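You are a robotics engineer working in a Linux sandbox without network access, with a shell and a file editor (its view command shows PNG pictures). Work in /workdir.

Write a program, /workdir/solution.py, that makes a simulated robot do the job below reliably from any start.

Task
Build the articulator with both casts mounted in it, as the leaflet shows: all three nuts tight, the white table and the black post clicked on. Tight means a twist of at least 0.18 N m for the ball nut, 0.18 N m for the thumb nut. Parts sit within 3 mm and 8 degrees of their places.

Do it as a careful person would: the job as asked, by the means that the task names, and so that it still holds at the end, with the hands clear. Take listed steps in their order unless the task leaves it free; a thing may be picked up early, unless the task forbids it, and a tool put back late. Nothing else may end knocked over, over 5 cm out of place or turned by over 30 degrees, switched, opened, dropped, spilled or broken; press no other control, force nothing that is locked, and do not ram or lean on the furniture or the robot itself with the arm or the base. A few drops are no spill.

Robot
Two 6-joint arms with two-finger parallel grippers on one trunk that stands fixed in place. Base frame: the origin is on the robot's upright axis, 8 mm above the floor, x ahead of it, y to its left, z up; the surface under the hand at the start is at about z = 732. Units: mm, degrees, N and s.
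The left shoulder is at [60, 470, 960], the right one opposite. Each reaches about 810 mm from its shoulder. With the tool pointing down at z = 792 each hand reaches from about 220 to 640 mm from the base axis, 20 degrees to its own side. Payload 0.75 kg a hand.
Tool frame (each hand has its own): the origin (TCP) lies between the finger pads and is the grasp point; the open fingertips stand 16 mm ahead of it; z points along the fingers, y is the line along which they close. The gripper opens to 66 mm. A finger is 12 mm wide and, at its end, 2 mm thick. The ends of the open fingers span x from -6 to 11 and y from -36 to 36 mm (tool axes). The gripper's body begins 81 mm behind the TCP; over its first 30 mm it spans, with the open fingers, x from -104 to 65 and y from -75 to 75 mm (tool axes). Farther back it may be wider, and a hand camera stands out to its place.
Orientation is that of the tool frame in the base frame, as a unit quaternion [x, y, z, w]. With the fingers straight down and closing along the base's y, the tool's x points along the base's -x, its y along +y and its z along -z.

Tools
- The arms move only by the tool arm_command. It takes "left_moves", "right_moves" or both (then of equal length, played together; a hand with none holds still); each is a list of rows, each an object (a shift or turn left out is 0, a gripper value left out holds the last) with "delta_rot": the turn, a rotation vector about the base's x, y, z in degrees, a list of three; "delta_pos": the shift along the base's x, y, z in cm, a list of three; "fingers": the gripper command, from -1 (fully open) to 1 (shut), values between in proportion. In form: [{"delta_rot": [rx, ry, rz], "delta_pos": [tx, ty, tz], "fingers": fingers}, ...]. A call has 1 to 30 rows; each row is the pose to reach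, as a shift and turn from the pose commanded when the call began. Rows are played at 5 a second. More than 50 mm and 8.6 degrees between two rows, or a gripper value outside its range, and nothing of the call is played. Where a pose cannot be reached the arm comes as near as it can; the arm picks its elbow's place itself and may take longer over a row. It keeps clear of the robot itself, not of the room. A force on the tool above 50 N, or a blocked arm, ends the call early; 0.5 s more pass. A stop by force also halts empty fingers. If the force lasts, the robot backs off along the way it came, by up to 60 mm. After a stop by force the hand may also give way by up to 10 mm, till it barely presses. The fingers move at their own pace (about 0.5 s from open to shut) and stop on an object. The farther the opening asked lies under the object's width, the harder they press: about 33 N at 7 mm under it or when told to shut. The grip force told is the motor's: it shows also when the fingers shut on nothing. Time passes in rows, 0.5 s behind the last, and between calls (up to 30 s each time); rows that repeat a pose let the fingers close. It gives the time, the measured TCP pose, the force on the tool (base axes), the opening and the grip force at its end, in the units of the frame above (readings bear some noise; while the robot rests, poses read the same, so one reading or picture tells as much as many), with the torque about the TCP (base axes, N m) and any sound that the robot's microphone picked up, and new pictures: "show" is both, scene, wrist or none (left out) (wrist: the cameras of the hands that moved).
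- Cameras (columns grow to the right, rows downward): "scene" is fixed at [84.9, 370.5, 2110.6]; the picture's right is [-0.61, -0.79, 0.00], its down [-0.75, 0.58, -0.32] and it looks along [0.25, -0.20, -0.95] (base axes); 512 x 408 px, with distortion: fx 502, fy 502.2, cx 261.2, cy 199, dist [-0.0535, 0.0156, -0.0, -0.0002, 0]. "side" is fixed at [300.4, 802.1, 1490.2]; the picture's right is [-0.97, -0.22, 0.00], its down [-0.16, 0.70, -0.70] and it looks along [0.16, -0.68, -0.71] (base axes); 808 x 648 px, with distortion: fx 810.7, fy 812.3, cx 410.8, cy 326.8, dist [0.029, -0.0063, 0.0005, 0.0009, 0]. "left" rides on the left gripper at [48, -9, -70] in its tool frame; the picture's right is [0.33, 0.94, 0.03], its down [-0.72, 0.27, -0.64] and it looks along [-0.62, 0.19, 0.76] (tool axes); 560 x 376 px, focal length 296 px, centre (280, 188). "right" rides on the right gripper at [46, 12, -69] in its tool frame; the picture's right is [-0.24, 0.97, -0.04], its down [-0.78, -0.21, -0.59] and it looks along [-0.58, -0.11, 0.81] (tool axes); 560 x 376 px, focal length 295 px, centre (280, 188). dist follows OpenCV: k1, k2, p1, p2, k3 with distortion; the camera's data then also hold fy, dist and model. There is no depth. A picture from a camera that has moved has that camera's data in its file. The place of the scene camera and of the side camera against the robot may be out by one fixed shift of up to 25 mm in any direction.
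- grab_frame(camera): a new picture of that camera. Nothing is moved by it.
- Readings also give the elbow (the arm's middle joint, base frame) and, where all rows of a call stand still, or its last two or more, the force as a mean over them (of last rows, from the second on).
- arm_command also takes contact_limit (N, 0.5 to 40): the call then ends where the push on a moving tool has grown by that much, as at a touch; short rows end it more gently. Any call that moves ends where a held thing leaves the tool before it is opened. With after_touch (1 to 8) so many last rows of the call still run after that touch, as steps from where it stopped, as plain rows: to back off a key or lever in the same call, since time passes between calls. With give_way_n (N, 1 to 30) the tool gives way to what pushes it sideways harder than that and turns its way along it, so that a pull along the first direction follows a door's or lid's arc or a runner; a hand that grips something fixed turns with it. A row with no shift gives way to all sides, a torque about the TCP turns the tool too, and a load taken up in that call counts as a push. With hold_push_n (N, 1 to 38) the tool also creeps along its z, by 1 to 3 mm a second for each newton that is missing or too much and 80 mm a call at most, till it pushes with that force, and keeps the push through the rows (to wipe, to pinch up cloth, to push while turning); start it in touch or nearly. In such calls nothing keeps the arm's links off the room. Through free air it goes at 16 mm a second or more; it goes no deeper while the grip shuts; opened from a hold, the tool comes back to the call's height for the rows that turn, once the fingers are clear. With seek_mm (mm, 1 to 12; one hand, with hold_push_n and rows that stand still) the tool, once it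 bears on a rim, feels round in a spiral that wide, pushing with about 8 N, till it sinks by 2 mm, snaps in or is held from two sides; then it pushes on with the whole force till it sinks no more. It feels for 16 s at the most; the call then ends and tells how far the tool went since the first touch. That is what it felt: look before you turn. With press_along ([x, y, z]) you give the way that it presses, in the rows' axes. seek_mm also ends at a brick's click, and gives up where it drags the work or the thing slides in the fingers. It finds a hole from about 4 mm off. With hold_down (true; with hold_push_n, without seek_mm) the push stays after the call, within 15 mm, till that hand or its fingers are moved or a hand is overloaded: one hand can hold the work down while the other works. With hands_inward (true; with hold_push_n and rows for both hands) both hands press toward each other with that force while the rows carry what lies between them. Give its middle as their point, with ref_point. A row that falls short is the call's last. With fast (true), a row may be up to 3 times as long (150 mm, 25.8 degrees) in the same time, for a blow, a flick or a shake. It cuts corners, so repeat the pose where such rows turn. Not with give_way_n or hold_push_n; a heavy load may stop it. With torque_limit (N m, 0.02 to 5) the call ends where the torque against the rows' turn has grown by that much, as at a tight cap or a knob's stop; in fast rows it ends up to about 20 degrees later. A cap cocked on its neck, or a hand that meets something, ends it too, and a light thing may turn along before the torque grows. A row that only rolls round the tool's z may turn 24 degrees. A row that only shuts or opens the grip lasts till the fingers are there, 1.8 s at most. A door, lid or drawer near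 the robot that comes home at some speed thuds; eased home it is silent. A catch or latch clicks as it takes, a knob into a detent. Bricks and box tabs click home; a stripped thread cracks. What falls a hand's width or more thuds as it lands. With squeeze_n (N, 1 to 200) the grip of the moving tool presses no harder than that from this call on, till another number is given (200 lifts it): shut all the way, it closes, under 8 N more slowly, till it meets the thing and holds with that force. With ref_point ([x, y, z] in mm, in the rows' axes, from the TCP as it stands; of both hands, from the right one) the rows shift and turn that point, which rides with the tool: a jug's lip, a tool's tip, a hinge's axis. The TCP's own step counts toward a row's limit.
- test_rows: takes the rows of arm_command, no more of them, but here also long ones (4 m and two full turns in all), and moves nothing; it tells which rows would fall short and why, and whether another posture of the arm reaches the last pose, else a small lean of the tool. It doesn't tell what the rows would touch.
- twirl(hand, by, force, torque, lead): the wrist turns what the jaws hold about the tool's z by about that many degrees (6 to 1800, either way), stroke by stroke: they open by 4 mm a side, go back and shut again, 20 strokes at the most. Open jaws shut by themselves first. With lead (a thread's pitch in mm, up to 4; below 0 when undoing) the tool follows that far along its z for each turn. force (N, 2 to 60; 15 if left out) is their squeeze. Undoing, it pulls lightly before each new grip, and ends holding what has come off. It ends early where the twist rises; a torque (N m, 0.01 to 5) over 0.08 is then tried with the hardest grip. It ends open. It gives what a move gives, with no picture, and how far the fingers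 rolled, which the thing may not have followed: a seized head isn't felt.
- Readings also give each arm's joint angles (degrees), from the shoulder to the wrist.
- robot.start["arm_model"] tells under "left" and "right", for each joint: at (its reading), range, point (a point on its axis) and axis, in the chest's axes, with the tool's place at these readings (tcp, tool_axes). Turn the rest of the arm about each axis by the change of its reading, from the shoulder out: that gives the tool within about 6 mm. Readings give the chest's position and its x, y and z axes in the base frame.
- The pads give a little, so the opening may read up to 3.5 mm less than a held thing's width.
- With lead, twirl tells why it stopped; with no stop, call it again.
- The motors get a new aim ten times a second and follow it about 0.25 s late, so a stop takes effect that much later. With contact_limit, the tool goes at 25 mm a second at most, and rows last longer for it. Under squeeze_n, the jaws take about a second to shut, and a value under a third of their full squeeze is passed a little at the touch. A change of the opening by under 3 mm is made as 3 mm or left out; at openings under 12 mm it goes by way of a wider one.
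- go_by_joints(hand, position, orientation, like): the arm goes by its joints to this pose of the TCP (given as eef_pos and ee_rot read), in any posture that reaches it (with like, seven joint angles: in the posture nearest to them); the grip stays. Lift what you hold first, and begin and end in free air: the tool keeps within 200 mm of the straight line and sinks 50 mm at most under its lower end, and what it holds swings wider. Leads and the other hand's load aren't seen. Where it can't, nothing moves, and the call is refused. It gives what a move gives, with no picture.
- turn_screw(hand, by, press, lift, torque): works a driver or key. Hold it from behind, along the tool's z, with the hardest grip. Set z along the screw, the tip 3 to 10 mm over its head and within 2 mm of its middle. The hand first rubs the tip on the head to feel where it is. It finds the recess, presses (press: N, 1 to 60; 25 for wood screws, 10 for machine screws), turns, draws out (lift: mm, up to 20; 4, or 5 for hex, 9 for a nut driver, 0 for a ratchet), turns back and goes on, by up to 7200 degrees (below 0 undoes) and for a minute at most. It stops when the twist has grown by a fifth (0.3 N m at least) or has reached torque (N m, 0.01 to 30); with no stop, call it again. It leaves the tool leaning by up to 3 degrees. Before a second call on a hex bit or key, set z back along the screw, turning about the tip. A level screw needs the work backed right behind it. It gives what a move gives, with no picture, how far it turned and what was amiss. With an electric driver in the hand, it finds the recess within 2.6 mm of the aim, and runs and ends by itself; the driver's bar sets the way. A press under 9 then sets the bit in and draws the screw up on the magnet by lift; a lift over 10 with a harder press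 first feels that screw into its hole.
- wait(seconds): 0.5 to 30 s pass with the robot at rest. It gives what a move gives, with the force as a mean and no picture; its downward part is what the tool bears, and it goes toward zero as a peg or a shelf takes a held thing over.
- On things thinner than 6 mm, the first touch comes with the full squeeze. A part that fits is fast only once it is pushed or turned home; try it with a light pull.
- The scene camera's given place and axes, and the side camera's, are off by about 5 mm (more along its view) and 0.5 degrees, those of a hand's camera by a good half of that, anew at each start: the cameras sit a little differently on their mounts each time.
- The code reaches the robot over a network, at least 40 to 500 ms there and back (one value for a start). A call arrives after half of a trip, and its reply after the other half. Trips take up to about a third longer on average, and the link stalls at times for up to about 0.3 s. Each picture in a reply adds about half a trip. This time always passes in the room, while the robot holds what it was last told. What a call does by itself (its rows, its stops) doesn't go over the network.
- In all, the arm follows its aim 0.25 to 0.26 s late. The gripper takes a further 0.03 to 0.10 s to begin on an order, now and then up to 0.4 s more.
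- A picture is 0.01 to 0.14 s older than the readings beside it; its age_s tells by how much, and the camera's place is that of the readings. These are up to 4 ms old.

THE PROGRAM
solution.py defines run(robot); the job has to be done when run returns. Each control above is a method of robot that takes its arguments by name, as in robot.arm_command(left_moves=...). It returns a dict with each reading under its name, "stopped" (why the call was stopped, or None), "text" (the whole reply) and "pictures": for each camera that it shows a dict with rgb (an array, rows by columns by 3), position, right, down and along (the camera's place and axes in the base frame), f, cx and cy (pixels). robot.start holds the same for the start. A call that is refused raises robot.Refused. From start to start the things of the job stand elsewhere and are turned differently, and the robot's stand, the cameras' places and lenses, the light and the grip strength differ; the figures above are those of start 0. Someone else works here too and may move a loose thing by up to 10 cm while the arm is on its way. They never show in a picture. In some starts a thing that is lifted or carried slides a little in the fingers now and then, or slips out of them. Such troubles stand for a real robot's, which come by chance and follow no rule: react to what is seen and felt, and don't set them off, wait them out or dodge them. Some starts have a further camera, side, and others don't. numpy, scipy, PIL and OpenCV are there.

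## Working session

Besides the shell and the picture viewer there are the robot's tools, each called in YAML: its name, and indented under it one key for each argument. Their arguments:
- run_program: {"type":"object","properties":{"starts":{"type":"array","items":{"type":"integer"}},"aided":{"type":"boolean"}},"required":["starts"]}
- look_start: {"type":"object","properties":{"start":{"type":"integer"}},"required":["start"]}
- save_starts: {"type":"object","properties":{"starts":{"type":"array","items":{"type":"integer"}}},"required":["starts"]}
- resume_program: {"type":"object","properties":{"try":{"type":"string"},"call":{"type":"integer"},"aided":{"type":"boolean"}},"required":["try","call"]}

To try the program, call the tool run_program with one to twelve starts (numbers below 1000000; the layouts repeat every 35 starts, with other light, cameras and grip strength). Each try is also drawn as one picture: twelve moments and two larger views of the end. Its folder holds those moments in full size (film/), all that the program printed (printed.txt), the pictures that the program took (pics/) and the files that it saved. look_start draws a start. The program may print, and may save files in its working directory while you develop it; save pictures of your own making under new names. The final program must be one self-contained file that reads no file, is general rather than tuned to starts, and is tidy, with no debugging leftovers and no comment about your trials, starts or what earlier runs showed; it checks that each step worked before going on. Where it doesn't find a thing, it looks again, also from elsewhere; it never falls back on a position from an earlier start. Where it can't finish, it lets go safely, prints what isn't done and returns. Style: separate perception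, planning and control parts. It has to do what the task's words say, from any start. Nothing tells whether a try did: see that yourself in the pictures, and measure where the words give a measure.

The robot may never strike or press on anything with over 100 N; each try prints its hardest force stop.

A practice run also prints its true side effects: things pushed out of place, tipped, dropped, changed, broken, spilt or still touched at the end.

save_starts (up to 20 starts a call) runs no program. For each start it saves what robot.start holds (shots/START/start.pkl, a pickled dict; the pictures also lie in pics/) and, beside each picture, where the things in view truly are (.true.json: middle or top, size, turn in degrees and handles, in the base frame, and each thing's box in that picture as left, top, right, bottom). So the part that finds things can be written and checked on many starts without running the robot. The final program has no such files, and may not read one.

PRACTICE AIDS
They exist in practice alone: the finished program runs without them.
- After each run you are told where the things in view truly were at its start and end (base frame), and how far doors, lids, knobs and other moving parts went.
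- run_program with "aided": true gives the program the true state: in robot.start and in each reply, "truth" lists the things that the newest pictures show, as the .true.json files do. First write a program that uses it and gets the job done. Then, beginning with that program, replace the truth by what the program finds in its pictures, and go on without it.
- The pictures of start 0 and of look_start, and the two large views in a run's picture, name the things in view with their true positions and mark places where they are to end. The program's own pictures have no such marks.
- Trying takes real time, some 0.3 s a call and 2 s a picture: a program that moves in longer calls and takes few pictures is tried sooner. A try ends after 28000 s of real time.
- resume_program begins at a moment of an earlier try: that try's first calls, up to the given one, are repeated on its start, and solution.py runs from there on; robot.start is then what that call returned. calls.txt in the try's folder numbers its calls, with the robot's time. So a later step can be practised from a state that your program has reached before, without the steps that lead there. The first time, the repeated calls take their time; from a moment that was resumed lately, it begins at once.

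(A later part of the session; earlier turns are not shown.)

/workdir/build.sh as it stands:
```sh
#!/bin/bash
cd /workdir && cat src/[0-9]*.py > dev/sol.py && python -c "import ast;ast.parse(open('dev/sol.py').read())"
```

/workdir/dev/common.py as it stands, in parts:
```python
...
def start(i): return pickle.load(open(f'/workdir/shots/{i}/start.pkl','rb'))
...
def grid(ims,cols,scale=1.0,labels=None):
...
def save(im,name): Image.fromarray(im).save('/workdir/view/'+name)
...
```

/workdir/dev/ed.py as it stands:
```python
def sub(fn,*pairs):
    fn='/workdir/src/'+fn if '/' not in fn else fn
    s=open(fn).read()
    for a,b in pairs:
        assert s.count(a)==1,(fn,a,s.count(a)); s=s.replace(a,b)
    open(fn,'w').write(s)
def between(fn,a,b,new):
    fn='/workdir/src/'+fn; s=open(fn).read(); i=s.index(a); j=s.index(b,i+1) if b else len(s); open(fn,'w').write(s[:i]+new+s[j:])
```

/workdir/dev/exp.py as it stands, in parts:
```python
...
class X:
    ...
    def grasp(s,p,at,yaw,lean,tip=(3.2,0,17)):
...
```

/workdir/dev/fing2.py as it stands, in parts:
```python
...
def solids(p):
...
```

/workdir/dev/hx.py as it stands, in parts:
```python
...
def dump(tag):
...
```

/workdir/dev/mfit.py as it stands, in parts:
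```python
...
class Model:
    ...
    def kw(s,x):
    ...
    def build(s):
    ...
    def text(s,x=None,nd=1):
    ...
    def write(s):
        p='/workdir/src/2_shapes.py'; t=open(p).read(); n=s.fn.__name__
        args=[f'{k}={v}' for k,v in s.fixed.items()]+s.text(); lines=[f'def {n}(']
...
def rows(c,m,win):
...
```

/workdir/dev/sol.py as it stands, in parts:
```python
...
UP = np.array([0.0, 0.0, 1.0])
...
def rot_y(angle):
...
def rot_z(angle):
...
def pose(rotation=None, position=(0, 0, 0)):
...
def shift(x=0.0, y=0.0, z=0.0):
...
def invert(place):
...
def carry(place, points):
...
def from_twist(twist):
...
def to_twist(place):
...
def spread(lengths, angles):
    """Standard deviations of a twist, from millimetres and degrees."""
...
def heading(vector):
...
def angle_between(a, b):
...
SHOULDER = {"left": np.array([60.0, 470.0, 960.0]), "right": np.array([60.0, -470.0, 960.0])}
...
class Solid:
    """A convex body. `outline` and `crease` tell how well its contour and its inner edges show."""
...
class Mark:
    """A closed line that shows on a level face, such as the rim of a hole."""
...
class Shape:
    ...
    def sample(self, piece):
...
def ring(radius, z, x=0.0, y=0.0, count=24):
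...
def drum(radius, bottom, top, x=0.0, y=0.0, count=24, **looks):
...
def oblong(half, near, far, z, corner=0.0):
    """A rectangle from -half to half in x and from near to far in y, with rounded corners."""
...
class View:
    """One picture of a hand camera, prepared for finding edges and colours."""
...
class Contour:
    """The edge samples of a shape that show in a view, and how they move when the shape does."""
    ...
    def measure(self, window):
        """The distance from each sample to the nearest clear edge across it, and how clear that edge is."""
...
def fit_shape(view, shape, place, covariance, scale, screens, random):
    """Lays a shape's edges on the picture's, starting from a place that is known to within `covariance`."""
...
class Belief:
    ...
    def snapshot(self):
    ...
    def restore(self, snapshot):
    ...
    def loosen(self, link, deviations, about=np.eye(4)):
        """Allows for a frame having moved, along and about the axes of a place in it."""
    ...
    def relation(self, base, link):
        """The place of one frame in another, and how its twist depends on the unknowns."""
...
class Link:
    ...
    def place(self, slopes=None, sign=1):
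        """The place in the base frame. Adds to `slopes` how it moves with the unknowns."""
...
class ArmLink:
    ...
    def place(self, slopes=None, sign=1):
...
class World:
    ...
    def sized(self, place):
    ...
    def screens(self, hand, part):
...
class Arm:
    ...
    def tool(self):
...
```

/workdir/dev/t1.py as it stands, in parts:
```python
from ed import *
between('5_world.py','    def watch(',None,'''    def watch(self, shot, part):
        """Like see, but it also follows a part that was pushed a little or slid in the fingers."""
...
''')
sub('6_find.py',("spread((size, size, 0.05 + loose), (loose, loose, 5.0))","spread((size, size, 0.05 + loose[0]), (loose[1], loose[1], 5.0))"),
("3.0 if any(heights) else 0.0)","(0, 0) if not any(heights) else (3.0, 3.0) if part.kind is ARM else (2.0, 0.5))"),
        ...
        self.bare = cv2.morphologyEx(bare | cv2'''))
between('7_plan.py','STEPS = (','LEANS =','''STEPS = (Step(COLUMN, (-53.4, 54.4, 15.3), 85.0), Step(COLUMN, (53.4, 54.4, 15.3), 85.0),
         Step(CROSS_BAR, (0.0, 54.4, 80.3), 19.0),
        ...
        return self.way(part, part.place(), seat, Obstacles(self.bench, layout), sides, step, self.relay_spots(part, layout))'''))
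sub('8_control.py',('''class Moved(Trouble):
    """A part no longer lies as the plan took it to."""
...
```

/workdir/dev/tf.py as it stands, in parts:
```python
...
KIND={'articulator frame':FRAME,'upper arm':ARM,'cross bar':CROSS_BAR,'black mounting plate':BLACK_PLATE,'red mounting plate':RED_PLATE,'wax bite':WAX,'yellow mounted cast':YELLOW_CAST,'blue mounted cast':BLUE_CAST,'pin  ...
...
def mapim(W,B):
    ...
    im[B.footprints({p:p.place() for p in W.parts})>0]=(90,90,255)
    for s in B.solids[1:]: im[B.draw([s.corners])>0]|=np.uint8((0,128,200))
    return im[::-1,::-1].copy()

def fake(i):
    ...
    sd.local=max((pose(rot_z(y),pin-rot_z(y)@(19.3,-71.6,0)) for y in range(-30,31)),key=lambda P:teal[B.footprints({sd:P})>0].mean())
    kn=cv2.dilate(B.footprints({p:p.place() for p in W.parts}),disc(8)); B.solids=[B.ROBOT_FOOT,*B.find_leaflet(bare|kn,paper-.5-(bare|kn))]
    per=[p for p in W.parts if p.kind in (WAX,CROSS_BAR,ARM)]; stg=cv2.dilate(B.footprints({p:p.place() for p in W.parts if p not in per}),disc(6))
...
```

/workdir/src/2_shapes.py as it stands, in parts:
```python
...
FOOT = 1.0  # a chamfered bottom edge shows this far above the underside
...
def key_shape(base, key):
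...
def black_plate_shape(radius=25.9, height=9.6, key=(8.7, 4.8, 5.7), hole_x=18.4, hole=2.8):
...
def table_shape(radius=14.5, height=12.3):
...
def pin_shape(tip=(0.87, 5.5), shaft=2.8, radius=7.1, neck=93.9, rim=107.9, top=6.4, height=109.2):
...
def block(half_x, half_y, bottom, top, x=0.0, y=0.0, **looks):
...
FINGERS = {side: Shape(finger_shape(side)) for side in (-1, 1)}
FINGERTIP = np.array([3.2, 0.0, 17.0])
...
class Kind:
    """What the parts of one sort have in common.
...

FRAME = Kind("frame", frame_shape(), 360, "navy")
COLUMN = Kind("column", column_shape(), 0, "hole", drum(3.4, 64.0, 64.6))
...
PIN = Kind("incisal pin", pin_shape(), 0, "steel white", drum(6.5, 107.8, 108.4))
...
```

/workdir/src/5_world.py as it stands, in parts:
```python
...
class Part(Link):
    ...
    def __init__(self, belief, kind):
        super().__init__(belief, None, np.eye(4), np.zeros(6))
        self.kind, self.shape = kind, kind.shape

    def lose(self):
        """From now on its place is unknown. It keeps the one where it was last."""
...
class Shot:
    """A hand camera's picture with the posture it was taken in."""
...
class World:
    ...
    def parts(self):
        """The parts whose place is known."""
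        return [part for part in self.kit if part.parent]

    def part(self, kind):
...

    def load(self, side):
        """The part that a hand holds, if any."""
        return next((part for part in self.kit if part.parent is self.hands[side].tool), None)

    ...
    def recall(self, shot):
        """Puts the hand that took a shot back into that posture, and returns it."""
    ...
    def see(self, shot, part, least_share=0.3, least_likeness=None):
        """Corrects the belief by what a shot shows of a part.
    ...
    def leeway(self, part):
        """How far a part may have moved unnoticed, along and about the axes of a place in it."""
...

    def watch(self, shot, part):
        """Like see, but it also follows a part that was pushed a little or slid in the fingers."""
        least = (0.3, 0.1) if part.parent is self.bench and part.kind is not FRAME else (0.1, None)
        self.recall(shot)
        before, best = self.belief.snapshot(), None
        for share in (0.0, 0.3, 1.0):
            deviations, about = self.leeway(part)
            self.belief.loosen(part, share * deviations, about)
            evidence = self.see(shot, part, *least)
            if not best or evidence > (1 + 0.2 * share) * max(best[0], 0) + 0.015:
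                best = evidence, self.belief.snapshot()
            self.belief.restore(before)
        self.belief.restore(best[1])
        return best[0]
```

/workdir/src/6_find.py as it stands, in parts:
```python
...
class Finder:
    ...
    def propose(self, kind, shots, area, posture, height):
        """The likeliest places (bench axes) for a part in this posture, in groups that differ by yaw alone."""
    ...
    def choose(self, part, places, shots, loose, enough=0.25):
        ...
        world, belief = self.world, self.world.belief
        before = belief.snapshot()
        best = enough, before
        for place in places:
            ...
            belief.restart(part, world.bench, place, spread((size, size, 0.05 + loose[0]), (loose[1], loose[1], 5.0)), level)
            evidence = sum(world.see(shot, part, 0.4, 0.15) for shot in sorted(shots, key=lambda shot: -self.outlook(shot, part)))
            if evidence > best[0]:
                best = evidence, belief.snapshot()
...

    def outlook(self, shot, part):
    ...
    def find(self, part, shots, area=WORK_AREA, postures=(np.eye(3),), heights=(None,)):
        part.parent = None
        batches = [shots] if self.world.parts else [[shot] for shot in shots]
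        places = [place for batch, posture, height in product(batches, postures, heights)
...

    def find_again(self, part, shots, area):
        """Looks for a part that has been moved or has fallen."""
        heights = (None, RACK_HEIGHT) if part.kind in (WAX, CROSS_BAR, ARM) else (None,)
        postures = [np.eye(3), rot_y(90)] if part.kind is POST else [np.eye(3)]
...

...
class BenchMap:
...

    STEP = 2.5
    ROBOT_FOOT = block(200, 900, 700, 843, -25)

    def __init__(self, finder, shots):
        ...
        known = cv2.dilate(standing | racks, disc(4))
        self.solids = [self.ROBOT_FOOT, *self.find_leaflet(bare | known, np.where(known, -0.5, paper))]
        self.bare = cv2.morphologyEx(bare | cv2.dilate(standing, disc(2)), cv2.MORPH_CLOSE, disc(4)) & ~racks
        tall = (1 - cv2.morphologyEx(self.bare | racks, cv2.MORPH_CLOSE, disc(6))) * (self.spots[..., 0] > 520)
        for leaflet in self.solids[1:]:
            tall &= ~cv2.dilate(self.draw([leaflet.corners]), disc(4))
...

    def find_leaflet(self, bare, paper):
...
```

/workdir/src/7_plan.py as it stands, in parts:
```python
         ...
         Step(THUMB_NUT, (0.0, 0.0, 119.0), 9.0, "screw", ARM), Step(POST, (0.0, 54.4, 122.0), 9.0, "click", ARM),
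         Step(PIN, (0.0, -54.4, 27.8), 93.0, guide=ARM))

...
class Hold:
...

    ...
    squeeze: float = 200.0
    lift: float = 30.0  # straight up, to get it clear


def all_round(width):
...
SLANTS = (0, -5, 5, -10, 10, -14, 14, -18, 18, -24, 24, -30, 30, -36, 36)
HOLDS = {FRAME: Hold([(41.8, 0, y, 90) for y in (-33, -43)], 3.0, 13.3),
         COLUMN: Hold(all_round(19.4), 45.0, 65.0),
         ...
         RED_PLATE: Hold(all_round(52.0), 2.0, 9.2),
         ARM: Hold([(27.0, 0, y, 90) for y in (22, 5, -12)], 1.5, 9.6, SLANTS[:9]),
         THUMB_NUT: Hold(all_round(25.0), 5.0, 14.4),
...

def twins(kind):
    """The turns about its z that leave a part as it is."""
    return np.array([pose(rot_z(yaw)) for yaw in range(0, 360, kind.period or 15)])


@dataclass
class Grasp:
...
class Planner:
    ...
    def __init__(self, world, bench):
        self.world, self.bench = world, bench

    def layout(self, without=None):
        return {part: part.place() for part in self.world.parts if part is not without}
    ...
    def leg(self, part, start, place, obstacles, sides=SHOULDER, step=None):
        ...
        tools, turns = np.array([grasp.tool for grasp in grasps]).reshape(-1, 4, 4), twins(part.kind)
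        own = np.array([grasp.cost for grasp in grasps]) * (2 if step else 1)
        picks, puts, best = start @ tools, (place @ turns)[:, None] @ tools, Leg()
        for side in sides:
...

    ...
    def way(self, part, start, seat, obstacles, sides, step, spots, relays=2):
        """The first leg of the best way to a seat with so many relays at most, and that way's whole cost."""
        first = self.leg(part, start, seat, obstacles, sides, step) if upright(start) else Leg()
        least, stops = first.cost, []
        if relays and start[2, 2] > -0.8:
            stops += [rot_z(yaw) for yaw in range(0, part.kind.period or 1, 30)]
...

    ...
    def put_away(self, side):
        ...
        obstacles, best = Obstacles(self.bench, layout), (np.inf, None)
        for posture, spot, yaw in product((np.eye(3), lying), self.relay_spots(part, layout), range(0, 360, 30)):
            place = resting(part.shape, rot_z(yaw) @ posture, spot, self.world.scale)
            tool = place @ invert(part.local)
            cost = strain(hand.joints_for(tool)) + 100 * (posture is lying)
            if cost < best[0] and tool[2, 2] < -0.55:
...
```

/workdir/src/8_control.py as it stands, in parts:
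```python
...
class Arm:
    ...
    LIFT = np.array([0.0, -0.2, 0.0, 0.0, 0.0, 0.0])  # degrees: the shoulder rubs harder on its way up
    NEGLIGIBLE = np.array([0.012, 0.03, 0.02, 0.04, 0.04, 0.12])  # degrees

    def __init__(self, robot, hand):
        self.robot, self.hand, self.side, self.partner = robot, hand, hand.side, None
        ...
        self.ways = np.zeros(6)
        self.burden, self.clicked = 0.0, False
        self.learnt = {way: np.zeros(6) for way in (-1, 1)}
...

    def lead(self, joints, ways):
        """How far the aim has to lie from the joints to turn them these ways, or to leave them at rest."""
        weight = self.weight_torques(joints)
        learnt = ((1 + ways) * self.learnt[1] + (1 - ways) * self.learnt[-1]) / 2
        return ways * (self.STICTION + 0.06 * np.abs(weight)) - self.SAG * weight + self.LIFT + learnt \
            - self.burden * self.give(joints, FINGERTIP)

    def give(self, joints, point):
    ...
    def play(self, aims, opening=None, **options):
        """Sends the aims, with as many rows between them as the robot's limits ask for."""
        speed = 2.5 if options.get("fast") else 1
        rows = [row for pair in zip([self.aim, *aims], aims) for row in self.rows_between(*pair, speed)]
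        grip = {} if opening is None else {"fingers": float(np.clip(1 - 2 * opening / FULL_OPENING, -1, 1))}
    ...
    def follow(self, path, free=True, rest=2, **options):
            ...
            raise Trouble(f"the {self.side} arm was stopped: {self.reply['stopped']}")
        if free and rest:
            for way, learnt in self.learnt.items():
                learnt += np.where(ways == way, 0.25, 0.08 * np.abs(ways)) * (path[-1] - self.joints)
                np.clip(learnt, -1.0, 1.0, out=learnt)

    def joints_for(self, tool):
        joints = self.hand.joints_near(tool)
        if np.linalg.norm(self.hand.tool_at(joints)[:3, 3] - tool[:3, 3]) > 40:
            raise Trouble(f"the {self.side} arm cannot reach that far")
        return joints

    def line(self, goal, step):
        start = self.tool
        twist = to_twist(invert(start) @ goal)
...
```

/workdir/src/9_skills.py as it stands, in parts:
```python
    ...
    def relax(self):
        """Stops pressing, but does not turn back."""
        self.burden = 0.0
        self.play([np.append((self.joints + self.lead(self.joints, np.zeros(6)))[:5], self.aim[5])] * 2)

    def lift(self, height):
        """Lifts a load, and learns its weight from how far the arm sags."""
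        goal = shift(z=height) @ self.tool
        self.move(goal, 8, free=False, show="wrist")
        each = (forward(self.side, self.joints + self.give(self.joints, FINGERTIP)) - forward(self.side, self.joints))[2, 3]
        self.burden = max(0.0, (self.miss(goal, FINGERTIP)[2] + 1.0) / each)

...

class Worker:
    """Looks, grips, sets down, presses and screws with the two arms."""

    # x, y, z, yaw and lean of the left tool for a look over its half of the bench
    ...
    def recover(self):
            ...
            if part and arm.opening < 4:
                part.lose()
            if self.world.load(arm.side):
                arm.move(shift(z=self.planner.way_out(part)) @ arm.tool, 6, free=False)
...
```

```bash
cd /workdir/dev && python - <<'E'
from ed import *
s=open('/workdir/src/9_skills.py').read(); i=s.index('\n\nclass Worker:')
open('/workdir/src/8_control.py','a').write(s[:i]); open('/workdir/src/9_skills.py','w').write(s[i:])
# ---- control
sub('8_control.py',
('''    NEGLIGIBLE = np.array([0.012, 0.03, 0.02, 0.04, 0.04, 0.12])  # degrees
''','''    NEGLIGIBLE = np.array([0.012, 0.03, 0.02, 0.04, 0.04, 0.12])  # degrees
    ASTRAY = 1.3  # degrees: a joint that ends farther off its nominal lead shows that a row fell short
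'''),
("self.burden, self.clicked = 0.0, False","self.burden, self.pace, self.clicked = 0.0, 1.0, False"),
('speed = 2.5 if options.get("fast") else 1\n','speed = 2.5 if options.get("fast") else self.pace\n'),
('''        if free and rest:
            for way, learnt in self.learnt.items():
                learnt += np.where(ways == way, 0.25, 0.08 * np.abs(ways)) * (path[-1] - self.joints)
                np.clip(learnt, -1.0, 1.0, out=learnt)
''','''        if free and rest:
            self.learn(path[-1] - self.joints, ways)

    def learn(self, lag, ways):
        """Adapts the leads to how far the joints lag, or else finds out anew where the robot has its aim."""
        surplus = lag + self.learnt_lead(ways)
        if np.abs(surplus).max() > self.ASTRAY:
            self.aim = self.aim - surplus
            self.learnt = {way: np.zeros(6) for way in (-1, 1)}
        else:
            for way, learnt in self.learnt.items():
                learnt += np.where(ways == way, 0.25, 0.08 * np.abs(ways)) * lag
'''),
('''    def lead(self, joints, ways):''','''    def learnt_lead(self, ways):
        return ((1 + ways) * self.learnt[1] + (1 - ways) * self.learnt[-1]) / 2

    def lead(self, joints, ways):'''),
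('''        learnt = ((1 + ways) * self.learnt[1] + (1 - ways) * self.learnt[-1]) / 2
        return ways * (self.STICTION + 0.06 * np.abs(weight)) - self.SAG * weight + self.LIFT + learnt \\
            - self.burden * self.give(joints, FINGERTIP)
''','''        return (ways * (self.STICTION + 0.06 * np.abs(weight)) - self.SAG * weight + self.LIFT + self.learnt_lead(ways)
                - self.burden * self.give(joints, FINGERTIP))
'''),
("        self.burden = 0.0\n","        self.burden, self.pace = 0.0, 1.0\n"),
('''    def lift(self, height):
        """Lifts a load, and learns its weight from how far the arm sags."""
        goal = shift(z=height) @ self.tool
''','''    def lift(self, height, pace):
        """Lifts a load that is to be carried at a share of the full pace, and learns its weight from the arm's sag."""
        goal, self.pace = shift(z=height) @ self.tool, pace
'''),
("max(0.0, (self.miss(goal, FINGERTIP)[2] + 1.0) / each)","np.clip((self.miss(goal, FINGERTIP)[2] + 1.0) / each, 0, 2 / pace)"))
# ---- world
sub('5_world.py',
('''        self.kind, self.shape = kind, kind.shape
''','''        self.kind, self.shape, self.clicked_on = kind, kind.shape, False

    @property
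    def known(self):
        return self.parent.known if isinstance(self.parent, Part) else self.parent is not None
'''),
("[part for part in self.kit if part.parent]","[part for part in self.kit if part.known]"),
('''    def load(self, side):''','''    def riders(self, base):
        return [part for part in self.kit if part.parent is base]

    def load(self, side):'''),
("next((part for part in self.kit if part.parent is self.hands[side].tool), None)","next(iter(self.riders(self.hands[side].tool)), None)"))
between('5_world.py','    def watch(',None,'''    def watch(self, shot, part):
        """Like see, but it also follows a part that was pushed a little, or that slid or swung in the fingers."""
        least = (0.3, 0.1) if part.parent is self.bench and part.kind is not FRAME else (0.1, None)
        swings = (15, -15, 30, -30, 45, -45, 60, -60) if part.parent is self.recall(shot).tool else ()
        before, best, pads = self.belief.snapshot(), None, pose(None, FINGERTIP - 4 * UP)
        for share, swing in [(0.0, 0), (0.3, 0), (1.0, 0)] + [(1.0, swing) for swing in swings]:
            if swing and best[0] > 0.14:
                break
            part.local = pads @ pose(rot_y(swing)) @ invert(pads) @ part.local
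            deviations, about = self.leeway(part)
            self.belief.loosen(part, share * deviations, about)
            evidence = self.see(shot, part, *least)
            if not best or evidence > (1 + 0.2 * share) * max(best[0], 0) + (0.05 if swing else 0.015):
                best = evidence, self.belief.snapshot()
            self.belief.restore(before)
        self.belief.restore(best[1])
        return best[0]
''')
# ---- find
sub('6_find.py',
("    ROBOT_FOOT = block(200, 900, 700, 843, -25)\n","    ROBOT = [block(212, 900, 700, 855, -25), *[drum(95, 855, 1010, x, y, 12) for x, y, _ in SHOULDER.values()]]\n"),
('''        self.solids = [self.ROBOT_FOOT, *self.find_leaflet(bare | known, np.where(known, -0.5, paper))]
''','''        leaflets = self.find_leaflet(bare | known, np.where(known, -0.5, paper))
        self.solids = self.ROBOT + leaflets
'''),
("for leaflet in self.solids[1:]:","for leaflet in leaflets:"),
('''            evidence = sum(world.see(shot, part, 0.4, 0.15) for shot in sorted(shots, key=lambda shot: -self.outlook(shot, part)))
''','''            evidence = sum(world.see(shot, part, 0.15 if riders else 0.4, 0.15) + sum(world.see(shot, rider) for rider in riders)
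                           for shot in sorted(shots, key=lambda shot: -self.outlook(shot, part)))
'''),
("        before = belief.snapshot()\n","        before, riders = belief.snapshot(), [rider for rider in world.riders(part) if rider.kind.period]\n"),
("        part.parent = None\n","        part.lose()\n"),
('''    def find_again(self, part, shots, area):
        """Looks for a part that has been moved or has fallen."""
''','''    def find_frame(self, shots, area):
        """Looks for the frame, also by way of the uppermost part on it that is not round."""
        frame = self.world.part(FRAME)
        frame.lose()
        places = sum(self.propose(FRAME, shots, area, np.eye(3), 0.0), [])
        riders = sorted((rider for rider in self.world.riders(frame) if rider.kind.period), key=lambda rider: rider.local[2, 3])
        for top in riders[-1:]:
            back = invert(pose(rot_z(heading(top.local[:3, 0])), top.local[:3, 3]))
            tops = sum(self.propose(top.kind, shots, area, np.eye(3), top.local[2, 3])[:2], [])
            places += [place @ twin @ back for place in tops for twin in twins(top.kind)]
        return self.choose(frame, places, shots, (0, 0))

    def find_again(self, part, shots, area):
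        """Looks for a part that has been moved or has fallen."""
        if part.kind is FRAME:
            return self.find_frame(shots, area)
'''))
# ---- plan
tw='''def twins(kind):
    """The turns about its z that leave a part as it is."""
    return np.array([pose(rot_z(yaw)) for yaw in range(0, 360, kind.period or 15)])


'''
sub('7_plan.py',(tw,''),
("    lift: float = 30.0  # straight up, to get it clear\n","    lift: float = 30.0  # straight up, to get it clear\n    pace: float = 1.0  # a heavy part is carried slowly\n"),
("Hold([(41.8, 0, y, 90) for y in (-33, -43)], 3.0, 13.3)","Hold([(59.8, 0, 0, yaw) for yaw in (90, 70, 110)] + [(41.8, 0, -33, 90)], 3.0, 13.3, pace=0.27)"),
("Hold([(27.0, 0, y, 90) for y in (22, 5, -12)], 1.5, 9.6, SLANTS[:9])","Hold([(27.0, 0, y, 90) for y in (22, 5, -12)] + [(25.4, x, 54.4, 0) for x in (-27, 27)], 1.5, 9.6, SLANTS[:9],\n                   pace=0.6)"),
("        self.world, self.bench = world, bench\n","        self.world, self.bench = world, bench\n        self.whim = 0.0  # how much chance has a say in the choice of a grasp, so that a failed one is not repeated\n"),
('''        own = np.array([grasp.cost for grasp in grasps]) * (2 if step else 1)
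''','''        own = np.array([grasp.cost for grasp in grasps]) * (5 if part.kind is PIN else 2 if step else 1)
        own += self.whim * self.world.random.uniform(size=len(own)) ** 0.3
'''),
('''sides, step) if upright(start) else Leg()
        least, stops = first.cost, []
        if relays and start[2, 2] > -0.8:''','''sides, step) if upright(start) or part.kind is PIN else Leg()
        least, stops = first.cost, []
        if relays and start[2, 2] > -0.8 and part.kind is not PIN:'''),
('''        for posture, spot, yaw in product((np.eye(3), lying), self.relay_spots(part, layout), range(0, 360, 30)):
''','''        postures = ((np.inf if part.kind is PIN else 0, np.eye(3)), (100, lying), (200, rotation))
        for (drawback, posture), spot, yaw in product(postures, self.relay_spots(part, layout), range(0, 360, 30)):
'''),
(" + 100 * (posture is lying)"," + drawback"),
("(0.0, -54.4, 27.8), 93.0","(0.0, -54.4, 28.3), 94.5"))
sub('2_shapes.py',('FRAME = Kind("frame"',tw+'FRAME = Kind("frame"'))
E
sed -i 's/B.solids=\[B.ROBOT_FOOT,/B.solids=[*B.ROBOT,/; s/B.solids\[1:\]/B.solids[3:]/' tf.py; ../build.sh; cat > inh.py <<'E'
from tf import *
import collections
R=collections.defaultdict(list)
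for f in sorted(sum((glob.glob(f'/workdir/runs/{a}*/w*.pkl') for a in sys.argv[1:]),[])):
    W,raw,idx,T=pickle.load(open(f,'rb')); p=W.kit[idx]
    if W.load(raw[0]) is not p: continue
    sh=Shot(raw[0],View(raw[1]),*raw[2:]); L=p.local; e=W.watch(sh,p); tw=np.degrees(np.linalg.norm(to_twist(invert(L)@p.local)[3:])); R[p.kind.name].append(e)
    if tw>7 or e<0.04:
        t=[t for t in T if KIND[t['name']] is p.kind]; t=min(t,key=lambda t:np.linalg.norm(t['centre']-p.place()[:3,3])) if t else {}
        print(f[14:],p.kind.name,f'{e:.2f} turned {tw:.0f} tilt {angle_between(p.place()[:3,2],UP):.0f} true',t.get('tilt',0))
for k,v in R.items(): print(k,len(v),np.percentile(v,[0,5,50]).round(2).tolist())
E
OPENBLAS_NUM_THREADS=1 python inh.py 026
```

```text
026_start36/w0176_11.pkl ball nut -0.02 turned 0 tilt 0 true 0
026_start36/w0177_11.pkl ball nut 0.01 turned 1 tilt 1 true 0
026_start36/w0178_11.pkl ball nut 0.03 turned 2 tilt 2 true 1
026_start36/w0273_7.pkl black plate 0.00 turned 0 tilt 0 true 2
026_start36/w0287_12.pkl white table 0.03 turned 0 tilt 0 true 2
026_start36/w0338_8.pkl blue cast 0.03 turned 1 tilt 0 true 0
026_start43/w0027_0.pkl frame -0.01 turned 0 tilt 1 true 15
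026_start43/w0029_0.pkl frame 0.06 turned 24 tilt 25 true 25
026_start43/w0030_0.pkl frame 0.06 turned 10 tilt 11 true 10
026_start43/w0063_15.pkl column -0.09 turned 0 tilt 0 true 0
026_start43/w0064_15.pkl column -0.04 turned 0 tilt 0 true 0
026_start43/w0065_15.pkl column -0.05 turned 0 tilt 0 true 0
026_start43/w0115_10.pkl ball nut -0.04 turned 0 tilt 0 true 0
026_start43/w0116_10.pkl ball nut -0.03 turned 0 tilt 0 true 0
026_start43/w0117_10.pkl ball nut -0.04 turned 0 tilt 0 true 0
026_start43/w0320_7.pkl black plate 0.02 turned 1 tilt 1 true 1
026_start43/w0321_7.pkl black plate 0.03 turned 0 tilt 0 true 2
026_start43/w0322_7.pkl black plate 0.01 turned 0 tilt 0 true 2
026_start43/w0453_4.pkl upper arm 0.27 turned 33 tilt 29 true 29
026_start43/w0454_4.pkl upper arm 0.20 turned 34 tilt 33 true 33
026_start43/w0483_4.pkl upper arm 0.32 turned 36 tilt 35 true 34
026_start47/w0312_12.pkl white table 0.04 turned 2 tilt 2 true 1
026_start47/w0366_8.pkl blue cast 0.03 turned 0 tilt 0 true 0
026_start47/w0367_8.pkl blue cast 0.02 turned 0 tilt 0 true 0
026_start50/w0028_0.pkl frame 0.08 turned 9 tilt 9 true 9
026_start52/w0413_8.pkl blue cast -0.01 turned 0 tilt 1 true 1
026_start52/w0414_8.pkl blue cast 0.02 turned 1 tilt 0 true 1
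026_start54/w0102_10.pkl ball nut -0.00 turned 0 tilt 1 true 0
026_start54/w0103_10.pkl ball nut -0.11 turned 0 tilt 0 true 1
026_start54/w0190_11.pkl ball nut 0.03 turned 2 tilt 1 true 0
026_start54/w0286_7.pkl black plate 0.03 turned 0 tilt 0 true 1
026_start54/w0310_12.pkl white table 0.19 turned 21 tilt 21 true 0
026_start54/w0313_12.pkl white table 0.19 turned 18 tilt 19 true 7
026_start54/w0364_8.pkl blue cast -0.05 turned 0 tilt 0 true 0
026_start54/w0367_8.pkl blue cast 0.01 turned 1 tilt 0 true 0
026_start54/w0368_8.pkl blue cast -0.01 turned 0 tilt 0 true 0
026_start56/w0112_9.pkl cross bar -0.08 turned 0 tilt 1 true 9
026_start56/w0114_9.pkl cross bar -0.09 turned 0 tilt 1 true 9
026_start56/w0115_9.pkl cross bar -0.13 turned 0 tilt 1 true 9
026_start56/w0472_8.pkl blue cast 0.02 turned 1 tilt 0 true 1
026_start56/w0473_8.pkl blue cast 0.01 turned 0 tilt 1 true 1
026_start56/w0474_8.pkl blue cast 0.03 turned 0 tilt 0 true 1
frame 21 [-0.01, 0.06, 0.09]
column 45 [-0.09, -0.01, 0.13]
cross bar 28 [-0.13, -0.09, 0.15]
ball nut 80 [-0.11, -0.02, 0.12]
black plate 22 [0.0, 0.01, 0.14]
white table 21 [0.03, 0.04, 0.14]
yellow cast 21 [0.1, 0.13, 0.22]
wax bite 21 [0.12, 0.12, 0.17]
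blue cast 21 [-0.05, -0.01, 0.03]
red plate 21 [0.17, 0.18, 0.23]
upper arm 22 [0.04, 0.08, 0.13]
thumb nut 27 [0.16, 0.17, 0.21]
black post 37 [0.14, 0.16, 0.24]
incisal pin 12 [0.17, 0.18, 0.24]
```

```bash
cd /workdir/dev && cat > vw.py <<'E'
from tf import *
from mfit import overlay
ims=[];lab=[]
for a in sys.argv[1:]:
    if 'start' in a: r=sorted(glob.glob(f'/workdir/runs/*{a}'))[-1]; continue
    n,i=(a+':*').split(':')[:2]
    W,raw,idx,T=pickle.load(open(sorted(glob.glob(f'{r}/w{int(n):04d}_{i}.pkl'))[-1],'rb')); sh=Shot(raw[0],View(raw[1]),*raw[2:]); p=W.kit[idx]; e=W.watch(sh,p); h=W.recall(sh)
    c=Contour(sh.view,p.shape,W.belief.relation(h.camera,p)[0],W.scale,W.screens(h,p)); N=int(common.os.environ.get('N',360))
    if not len(c.pixels): continue
    g,cl=c.measure(1.2); ag=cl/(1+(g/.8)**2)**2; lo,hi=c.pixels.min(0),c.pixels.max(0); k=N/((hi-lo).max()+16); o=N/2-k*(lo+hi)/2
    im=cv2.warpAffine((255*(raw[1]['rgb']/255.)**.7).astype(np.uint8),np.array([[k,0,o[0]],[0,k,o[1]]]),(N,N),flags=cv2.INTER_CUBIC)
    for u,q in zip((c.pixels*k+o).round().astype(int),ag): im[u[1]:u[1]+2,u[0]:u[0]+2]=(0,255,0) if q>.45 else (255,0,255)
    ims.append(im); lab.append(f'{n} {e:.2f}')
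save(grid(ims,min(4,len(ims)),1,lab),'a.png')
E
rm -f ../view/a.png; OPENBLAS_NUM_THREADS=1 python vw.py 6_start54 310:12 103:10 364:8 6_start43 63:15 116:10 322:7 6_start56 114:9 6_start52 413:8
```

```text
(no output)
```

View /workdir/view/a.png

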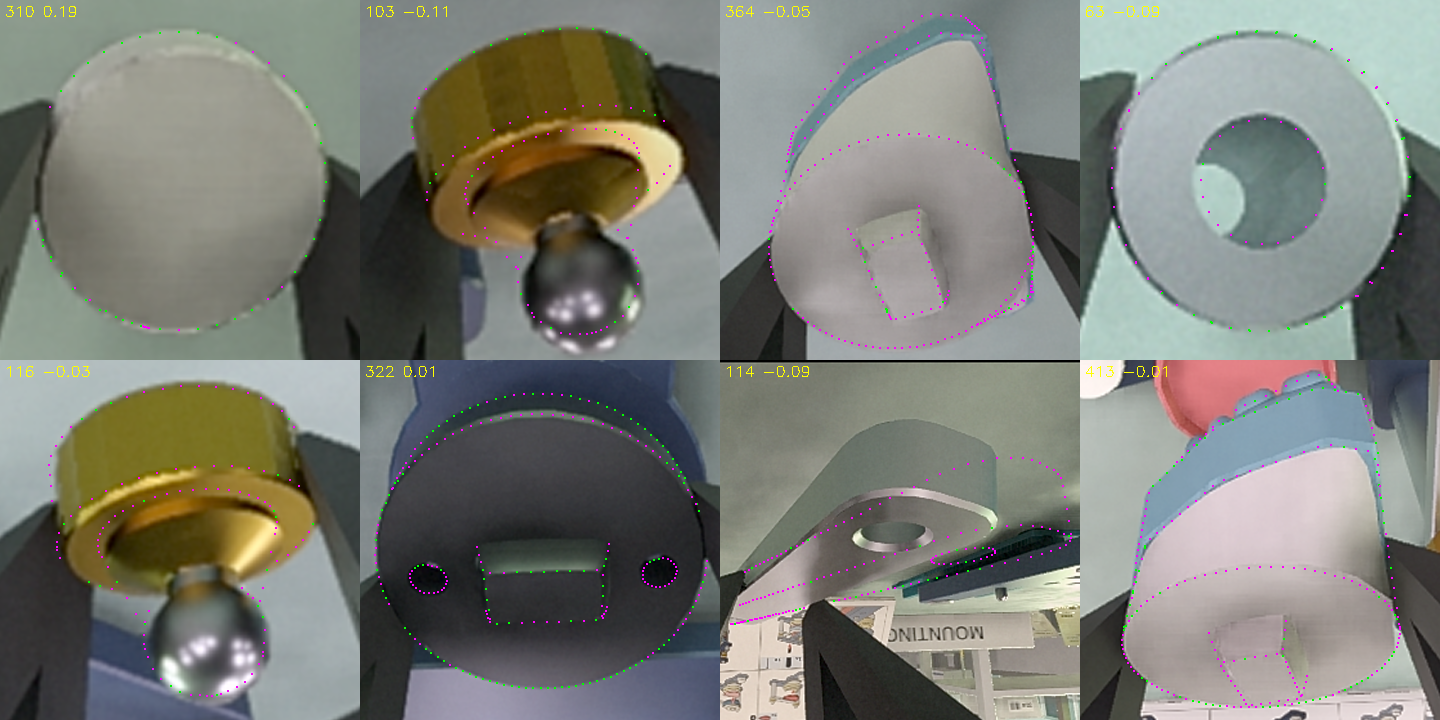

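```bash
cd /workdir/dev && cp -r ../src /tmp/src_before && cat > recs.py <<'E'
# collects per-kind close-up records with the current models
from tf import *
import collections
R=collections.defaultdict(list); rnd=np.random.default_rng(0)
for f in sorted(sum((glob.glob(f'/workdir/runs/{a}*/w*.pkl') for a in sys.argv[1:]),[])):
    i=int(f.split('_')[-1][:-4])
    if i==0 and rnd.random()<.8: continue
    W,raw,idx,T=pickle.load(open(f,'rb')); p=W.kit[idx]; t=[t for t in T if KIND[t['name']] is p.kind]
    if not t: continue
    sh=Shot(raw[0],View(raw[1]),*raw[2:]); e=W.watch(sh,p); h=W.recall(sh); c=carry(W.sized(p.place()),p.shape.centre); t=min(t,key=lambda t:np.linalg.norm(t['centre']-c))
    if np.linalg.norm(t['centre']-c)>16 or t.get('tilt',0)>3: continue
    R[p.kind.name].append(dict(f=f,e=e,P=W.belief.relation(h.camera,p)[0],s=W.scale,sc=[(next((k for k,v in FINGERS.items() if v is s),s),a,b) for s,a,b in W.screens(h,p)],up=h.camera.place()[2,:3],tilt=t.get('tilt',0),held=p.parent is h.tool,size=np.array(t['size'])/W.scale))
pickle.dump(dict(R),open('recs.pkl','wb'))
for k,v in R.items(): print(k,len(v),np.median([d['size'] for d in v],0))
E
OPENBLAS_NUM_THREADS=1 python recs.py 026; python - <<'E'
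from ed import *
between('2_shapes.py','def column_shape','def key_shape','''def puck(radius, bottom, rim, face, top, count=24, outline=1.0, shown=(0.3, 0.3)):
    """A drum with a chamfer from its rim up to its face. `shown` tells how well those two edges show."""
    return [Solid(ring(radius, bottom, count=count), ring(radius, rim, count=count), ring(face, top, count=count), outline=outline),
            Mark(ring(radius, rim, count=count), shown[0]), Mark(ring(face, top, count=count), shown[1])]


def column_shape(radius=9.6, rim=64.0, face=9.0, height=64.6, bore=4.0):
    return [*puck(radius, FOOT, rim, face, height, outline=0.3, shown=(0.2, 0.7)), Mark(ring(bore, height), 3.0)]


def cross_bar_shape(half=64.9, width=10.8, rim=8.7, bevel=0.7, height=9.4, corner=8.0, hole_x=53.2, hole=4.4):
    face = oblong(half - bevel, bevel - width, width - bevel, height, corner - bevel)
    return [Solid(oblong(half, -width, width, FOOT, corner), oblong(half, -width, width, rim, corner), face, outline=0.3),
            Mark(face), Mark(ring(hole, height, -hole_x), 1.5), Mark(ring(hole, height, hole_x), 1.5)]


def ball_nut_shape(radius=12.3, rim=8.8, face=11.5, height=9.6, collar=(7.8, 11.6), neck=(2.6, 15.0), ball=(5.2, 20.8)):
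    belts = [ring(ball[0] * np.cos(a), ball[1] + ball[0] * np.sin(a), count=14) for a in np.radians(range(-50, 81, 26))]
    return [*puck(radius, FOOT, rim, face, height), Solid(*belts, outline=0.5),
            Solid(ring(collar[0], height), ring(*collar), ring(*neck), outline=0.2, crease=0.2)]


''')
between('2_shapes.py','def black_plate_shape','def red_plate_shape','''def black_plate_shape(radius=25.9, rim=8.8, face=25.1, height=9.6, key=(8.7, 4.8, 5.7), hole_x=18.4, hole=2.8):
    return [*puck(radius, FOOT, rim, face, height, 40), key_shape(height, key),
            Mark(ring(hole, height, -hole_x), 3.0), Mark(ring(hole, height, hole_x), 3.0)]


''')
between('2_shapes.py','def table_shape','def post_shape','''def table_shape(radius=14.5, rim=11.2, face=13.4, height=12.3):
    return puck(radius, FOOT, rim, face, height, outline=0.5, shown=(0.3, 0.6))


def thumb_nut_shape(radius=12.2, collar=4.0, rim=13.5, face=11.4, height=14.3, bore=3.0):
    return [*puck(radius, collar, rim, face, height), drum(7.0, 0, collar, outline=0), Mark(ring(bore, height), 2.0)]


''')
between('2_shapes.py','def pin_shape','def block(','''def pin_shape(tip=(0.9, 5.5), shaft=2.8, radius=7.1, neck=93.9, rim=107.9, face=6.4, height=109.2):
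    return [Solid(ring(tip[0], 0, count=12), ring(shaft, tip[1], count=12), outline=3.0),
            drum(shaft, tip[1], neck, count=12, outline=0.3), *puck(radius, neck, rim, face, height, outline=0.5, shown=(0.5, 1.0))]


''')
E
../build.sh; cat > refit.py <<'E'
from tf import *
from mfit import Model,rows
from scipy.spatial import cKDTree
RR=pickle.load(open('recs.pkl','rb'))
FN={'column':column_shape,'cross bar':cross_bar_shape,'ball nut':ball_nut_shape,'black plate':black_plate_shape,'white table':table_shape,'thumb nut':thumb_nut_shape,'blue cast':blue_cast_shape,'yellow cast':yellow_cast_shape,'red plate':red_plate_shape,'upper arm':upper_arm_shape,'frame':frame_shape,'wax bite':wax_shape,'black post':post_shape,'incisal pin':pin_shape}
for name in FN:
    if not any(a in name for a in sys.argv[1:]): continue
    m=Model(FN[name]); D=RR[name]; D=D[::len(D)//70+1]
    for d in D:
        v=View(pickle.load(open(d['f'],'rb'))[1][1]); d['sc']=[(FINGERS[s] if isinstance(s,int) else s,a,b) for s,a,b in d['sc']]
        u=d['P'][:3,:3].T@d['up']; ce=pose(None,m.shape.centre); d['P']=d['P']@ce@from_twist([0,0,0,-u[1],u[0],0])@invert(ce)
        f=fit_shape(v,m.shape,d['P'],np.diag(spread(.8,.7)**2),d['s'],d['sc'],np.random.default_rng(0)); d['P']=f.place if f else d['P']; v.grain=v.soft_grain=None; d['v']=v
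    sd=np.array([.08 if k in('radius','height','half') else .8 for k,v in m.d.items() for _ in range(v.size)])*m.unit
    for it,win in enumerate((1.8,1.4,1.2,1,1,.8,.8,.8)):
        H=np.diag(1/sd**2); b=-H@(m.x-m.x0); keep=[]
        for d in D:
            d['c']=c=Contour(d['v'],m.shape,d['P'],d['s'],d['sc'])
            if len(c.pixels)<10: keep.append(None); continue
            g,w,J,Jk=rows(c,m,win); d['ag']=2*w/np.maximum(c.weights,1e-9); w=w*.2
            u=d['P'][:3,:3].T@d['up']; pr=np.zeros((6,6)); pr[3,3]=pr[4,4]=1/np.radians(.3+.7*d['tilt'])**2; pr[5,5]=100; pb=pr@np.array([0,0,0,-u[1],u[0],0])
            A=(J.T*w)@J+pr+.3*np.eye(6); B=(J.T*w)@Jk; a=(J.T*w)@g+pb; Ai=np.linalg.inv(A)
            H+=(Jk.T*w)@Jk-B.T@Ai@B; b+=(Jk.T*w)@g-B.T@Ai@a; keep.append((Ai,B,a))
        if it==7: break
        dx=np.linalg.solve(H,b); m.x+=dx; m.build()
        for d,k in zip(D,keep):
            if k: d['P']=d['P']@from_twist(k[0]@(k[2]-k[1]@dx))
    D=[d for d,k in zip(D,keep) if k]; pcs=m.fn(**m.kw(m.x)); pid=np.concatenate([np.full(len(m.shape.sample(p)[0]),i) for i,p in enumerate(pcs)]); S={}
    for d in D:
        c=d['c']
        for i,k,w,a in zip(pid[c.index],c.kinds,c.weights,d['ag']): s=S.setdefault((i,k),[0,0]); s[0]+=w*a; s[1]+=w
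    tot=sum(s[1] for s in S.values()); q=lambda h:np.percentile([np.average(d['ag'],weights=d['c'].weights) for d in D if d['held']==h] or [0],[5,50]).round(2).tolist()
    print(name,len(D),', '.join(m.text()),'\n   held',q(True),'else',q(False),' '.join(f'{i}/{k}:{s[0]/s[1]:.2f}({100*s[1]/tot:.0f}%)' for (i,k),s in sorted(S.items()) if s[1]>.02*tot),flush=True)
    if 'W' in sys.argv: m.write()
    for d in D: d['v']=d['c']=None
E
OPENBLAS_NUM_THREADS=1 python refit.py column cross ball "black plate" table thumb W;  OPENBLAS_NUM_THREADS=1 python refit.py blue yellow red upper frame wax post pin
```

```text
frame 117 [135.4 143.2  99.7]
column 90 [19.7 19.7 65.5]
cross bar 54 [129.9  21.2   9.8]
ball nut 232 [25. 25. 26.]
black plate 43 [51.8 51.8 15.5]
white table 41 [29.  29.  13.5]
yellow cast 42 [65.3 47.7 36.5]
wax bite 42 [63.4 45.6  8.8]
blue cast 42 [65.3 47.7 42.6]
red plate 42 [51.8 51.8 28. ]
upper arm 36 [133.7 132.7  20.7]
thumb nut 92 [24.9 24.9 14.6]
black post 45 [13.5 13.5 30.1]
incisal pin 24 [ 13.7  13.7 109.7]Traceback (most recent call last):
  File "/workdir/dev/refit.py", line 30, in <module>
    for i,k,w,a in zip(pid[c.index],c.kinds,c.weights,d['ag']): s=S.setdefault((i,k),[0,0]); s[0]+=w*a; s[1]+=w
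                       ~~~^^^^^^^^^
IndexError: index 148 is out of bounds for axis 0 with size 120
Traceback (most recent call last):
  File "/workdir/dev/refit.py", line 30, in <module>
    for i,k,w,a in zip(pid[c.index],c.kinds,c.weights,d['ag']): s=S.setdefault((i,k),[0,0]); s[0]+=w*a; s[1]+=w
                       ~~~^^^^^^^^^
IndexError: index 207 is out of bounds for axis 0 with size 193
```

```bash
cd /workdir/dev && sed -i 's/pcs=m.fn(\*\*m.kw(m.x)); pid=np.concatenate(\[np.full(len(m.shape.sample/pcs=m.fn(**m.kw(m.x)); SH=Shape(pcs); pid=np.concatenate([np.full(len(SH.sample/' refit.py; export OPENBLAS_NUM_THREADS=1; (python refit.py blue yellow red upper frame wax post pin > /tmp/b.txt &) ; python refit.py column cross ball "black plate" table thumb W; sleep 45; cat /tmp/b.txt
```

```text
column 45 radius=9.5, rim=64.0, face=9.0, height=64.6, bore=4.1 
   held [0.66, 0.79] else [0.58, 0.72] 0/0.3:0.63(20%) 1/0.2:0.54(6%) 2/0.7:0.67(25%) 3/3.0:0.88(49%)
cross bar 54 half=64.9, width=10.7, rim=8.3, bevel=0.34, height=9.4, corner=7.8, hole_x=53.0, hole=4.3 
   held [0.48, 0.59] else [0.58, 0.66] 0/0.3:0.52(18%) 1/1.0:0.72(64%) 2/1.5:0.43(5%) 3/1.5:0.46(12%)
ball nut 58 radius=12.2, rim=9.5, face=12.0, height=9.8, collar=(8.5, 11.5), neck=(2.6, 15.0), ball=(5.5, 20.5) 
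   held [0.47, 0.64] else [0.62, 0.67] 0/1.0:0.70(51%) 1/0.3:0.58(14%) 2/0.3:0.58(14%) 3/0.5:0.61(15%) 4/0.2:0.67(6%)
black plate 43 radius=25.9, rim=9.0, face=25.4, height=9.7, key=(8.6, 4.7, 5.7), hole_x=18.2, hole=3.1 
   held [0.63, 0.71] else [0.59, 0.8] 0/1.0:0.79(41%) 1/0.3:0.72(10%) 2/0.3:0.54(13%) 3/0.2:0.51(2%) 3/0.5:0.43(3%) 4/3.0:0.79(16%) 5/3.0:0.80(15%)
white table 41 radius=14.4, rim=11.6, face=14.0, height=12.4 
   held [0.44, 0.54] else [0.6, 0.66] 0/0.5:0.63(38%) 1/0.3:0.58(17%) 2/0.6:0.59(45%)
thumb nut 46 radius=12.2, collar=4.0, rim=13.9, face=12.0, height=14.3, bore=3.1 
   held [0.68, 0.76] else [0.67, 0.76] 0/1.0:0.76(50%) 1/0.3:0.54(11%) 2/0.3:0.68(14%) 4/2.0:0.89(25%)
blue cast 42 edge=((30.1, 23.3), (32.7, 17.2), (30.3, 1.11), (21.1, -14.5), (6.5, -23.4)), head=(24.0, 36.2), body=(12.5, 24.7), inset=0.97, key=(8.7, 4.9, 5.7), arch=((25.4, 17.0), (22.0, 1.8), (14.5, -10.3), (5.1, -16.1)), widths=(5.6, 2.3) 
   held [0.47, 0.5] else [0.51, 0.55] 0/1.0:0.57(47%) 1/0.2:0.29(4%) 1/0.5:0.38(4%) 2/0.3:0.49(17%) 3/0.5:0.49(11%) 4/0.5:0.60(16%)
yellow cast 42 edge=((29.7, 23.8), (32.8, 17.4), (30.5, 1.19), (21.5, -14.4), (6.7, -23.6)), foot=24.3, body=(11.5, 22.9), arch=((24.2, 16.4), (21.9, 2.3), (13.8, -9.2), (4.4, -16.0)), top=35.8, widths=(7.2, 3.3) 
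   held [0.62, 0.75] else [0.64, 0.75] 0/0.4:0.76(7%) 1/0.1:0.48(4%) 1/1.0:0.80(81%) 2/0.15:0.33(3%) 8/0.15:0.30(2%)
red plate 42 radius=26.0, height=9.0, screw=(2.7, 27.2), peg=(17.8, 2.2, 14.2) 
   held [0.63, 0.68] else [0.58, 0.73] 0/0.4:0.58(9%) 0/1.0:0.81(59%) 1/0.6:0.46(7%) 2/2.0:0.48(10%) 3/1.0:0.47(3%) 4/2.0:0.54(10%) 5/1.0:0.46(3%)
upper arm 36 bar=(66.5, 12.5, 12.9, 8.6), hinge=(53.1, 54.1, 8.7, 14.5), stem=(13.5, -66.3, 9.5, 8.9), peg_y=17.4, hole=3.3, pin_y=-54.1, stud=(1.9, 20.8) 
   held [0.61, 0.72] else [0.65, 0.74] 0/0.2:0.50(3%) 0/1.0:0.74(39%) 1/1.0:0.74(33%) 3/1.0:0.60(3%) 4/1.0:0.79(8%) 5/0.7:0.68(3%) 6/0.7:0.62(3%) 7/0.7:0.64(3%)
frame 57 rod=(53.4, 54.4, 3.7, 97.4), height=13.2, bar=(67.7, 15.0, 7.1), stem=(21.1, -73.4, 11.1), disc=29.9, peg=(18.5, 2.7, 17.4), stud=(-54.4, 2.5, 19.6) 
   held [0.0, 0.0] else [0.51, 0.64] 0/0.1:0.27(2%) 0/1.0:0.68(36%) 1/1.0:0.64(36%) 2/1.0:0.69(19%)
wax bite 42 edge=((28.3, 23.5), (32.1, 18.1), (29.8, 1.9), (21.0, -13.4), (6.7, -22.4)), height=8.5, inset=0.94 
   held [0.53, 0.61] else [0.57, 0.72] 0/0.1:0.46(3%) 0/1.0:0.68(88%) 1/0.1:0.43(9%)
black post 45 radius=6.5, shoulder=26.5, tip=4.3, height=29.6 
   held [0.64, 0.81] else [0.78, 0.93] 0/1.0:0.84(100%)
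incisal pin 24 tip=(1.24, 5.4), shaft=2.8, radius=7.1, neck=93.9, rim=107.8, face=6.4, height=109.2 
   held [0.61, 0.7] else [0.5, 0.64] 1/0.3:0.69(14%) 2/0.5:0.67(25%) 3/0.5:0.63(16%) 4/1.0:0.70(43%)
```

```bash
cd /workdir/dev && export OPENBLAS_NUM_THREADS=1; python refit.py blue yellow upper W >/dev/null; python - <<'E'
from ed import *
sub('5_world.py',("if part.parent is self.recall(shot).tool else ()","if part.parent is self.recall(shot).tool and part.shape.radius > 25 else ()"))
E
../build.sh; cat > inh2.py <<'E'
from tf import *
import collections
R=collections.defaultdict(list); rnd=np.random.default_rng(0); RR=pickle.load(open('recs.pkl','rb')); t0=time.time()
for k,D in RR.items():
  D=[d for d in D if d['held']]
  for d in D[::len(D)//22+1]:
    W,raw,idx,T=pickle.load(open(d['f'],'rb')); p=W.kit[idx]; sh=Shot(raw[0],View(raw[1]),*raw[2:]); h=W.recall(sh); s0=W.belief.snapshot()
    e=W.watch(sh,p); L=p.local; o=[e,abs(angle_between(p.place()[:3,2],UP)-d['tilt'])]; up=h.tool.place()[2,:3]; pads=pose(None,FINGERTIP-4*UP)
    for M in (shift(*4*up),pads@pose(rot_y(rnd.choice([-8,8])))@invert(pads),pads@pose(rot_y(rnd.choice([-4,4])),(rnd.choice([-3,3]),0,-2))@invert(pads)):
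        W.belief.restore(s0); p.local=M@L; W.watch(sh,p); o.append(np.linalg.norm(carry(p.local,p.shape.corners)-carry(L,p.shape.corners),axis=1).mean())
    R[k].append(o)
  if R[k]: v=np.array(R[k]); print(f'{k:12s}',len(v),'ev',np.percentile(v[:,0],[0,10,50]).round(2).tolist(),'tilt err',np.percentile(v[:,1],[50,100]).round(1).tolist(),'recovered',(v[:,2:]<1.3).mean(0).round(2).tolist())
print(time.time()-t0)
E
python inh2.py
```

```text
frame        2 ev [0.07, 0.08, 0.11] tilt err [0.4, 0.8] recovered [1.0, 1.0, 1.0]
column       15 ev [0.17, 0.25, 0.36] tilt err [0.3, 0.7] recovered [0.0, 0.93, 0.4]
cross bar    13 ev [0.08, 0.09, 0.12] tilt err [0.7, 2.7] recovered [0.31, 0.62, 0.31]
ball nut     20 ev [0.09, 0.13, 0.16] tilt err [0.6, 2.0] recovered [0.3, 1.0, 0.6]
black plate  11 ev [0.13, 0.19, 0.26] tilt err [0.3, 1.4] recovered [0.91, 1.0, 1.0]
white table  20 ev [0.01, 0.05, 0.12] tilt err [0.7, 4.3] recovered [0.2, 0.75, 0.4]
yellow cast  21 ev [0.1, 0.15, 0.26] tilt err [0.4, 1.6] recovered [0.9, 0.76, 0.95]
wax bite     21 ev [0.12, 0.13, 0.17] tilt err [0.5, 1.9] recovered [0.95, 0.9, 0.95]
blue cast    21 ev [-0.05, 0.05, 0.08] tilt err [0.4, 1.0] recovered [0.86, 0.86, 0.95]
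red plate    21 ev [0.17, 0.19, 0.23] tilt err [0.5, 0.9] recovered [0.95, 1.0, 1.0]
upper arm    18 ev [0.08, 0.09, 0.17] tilt err [0.4, 0.9] recovered [0.89, 1.0, 0.94]
thumb nut    14 ev [0.18, 0.23, 0.3] tilt err [0.3, 0.9] recovered [0.71, 1.0, 0.86]
black post   13 ev [0.13, 0.16, 0.24] tilt err [0.3, 0.9] recovered [0.0, 0.77, 0.38]
incisal pin  12 ev [0.14, 0.2, 0.24] tilt err [0.5, 1.2] recovered [0.17, 0.5, 0.25]
54.16986608505249
```

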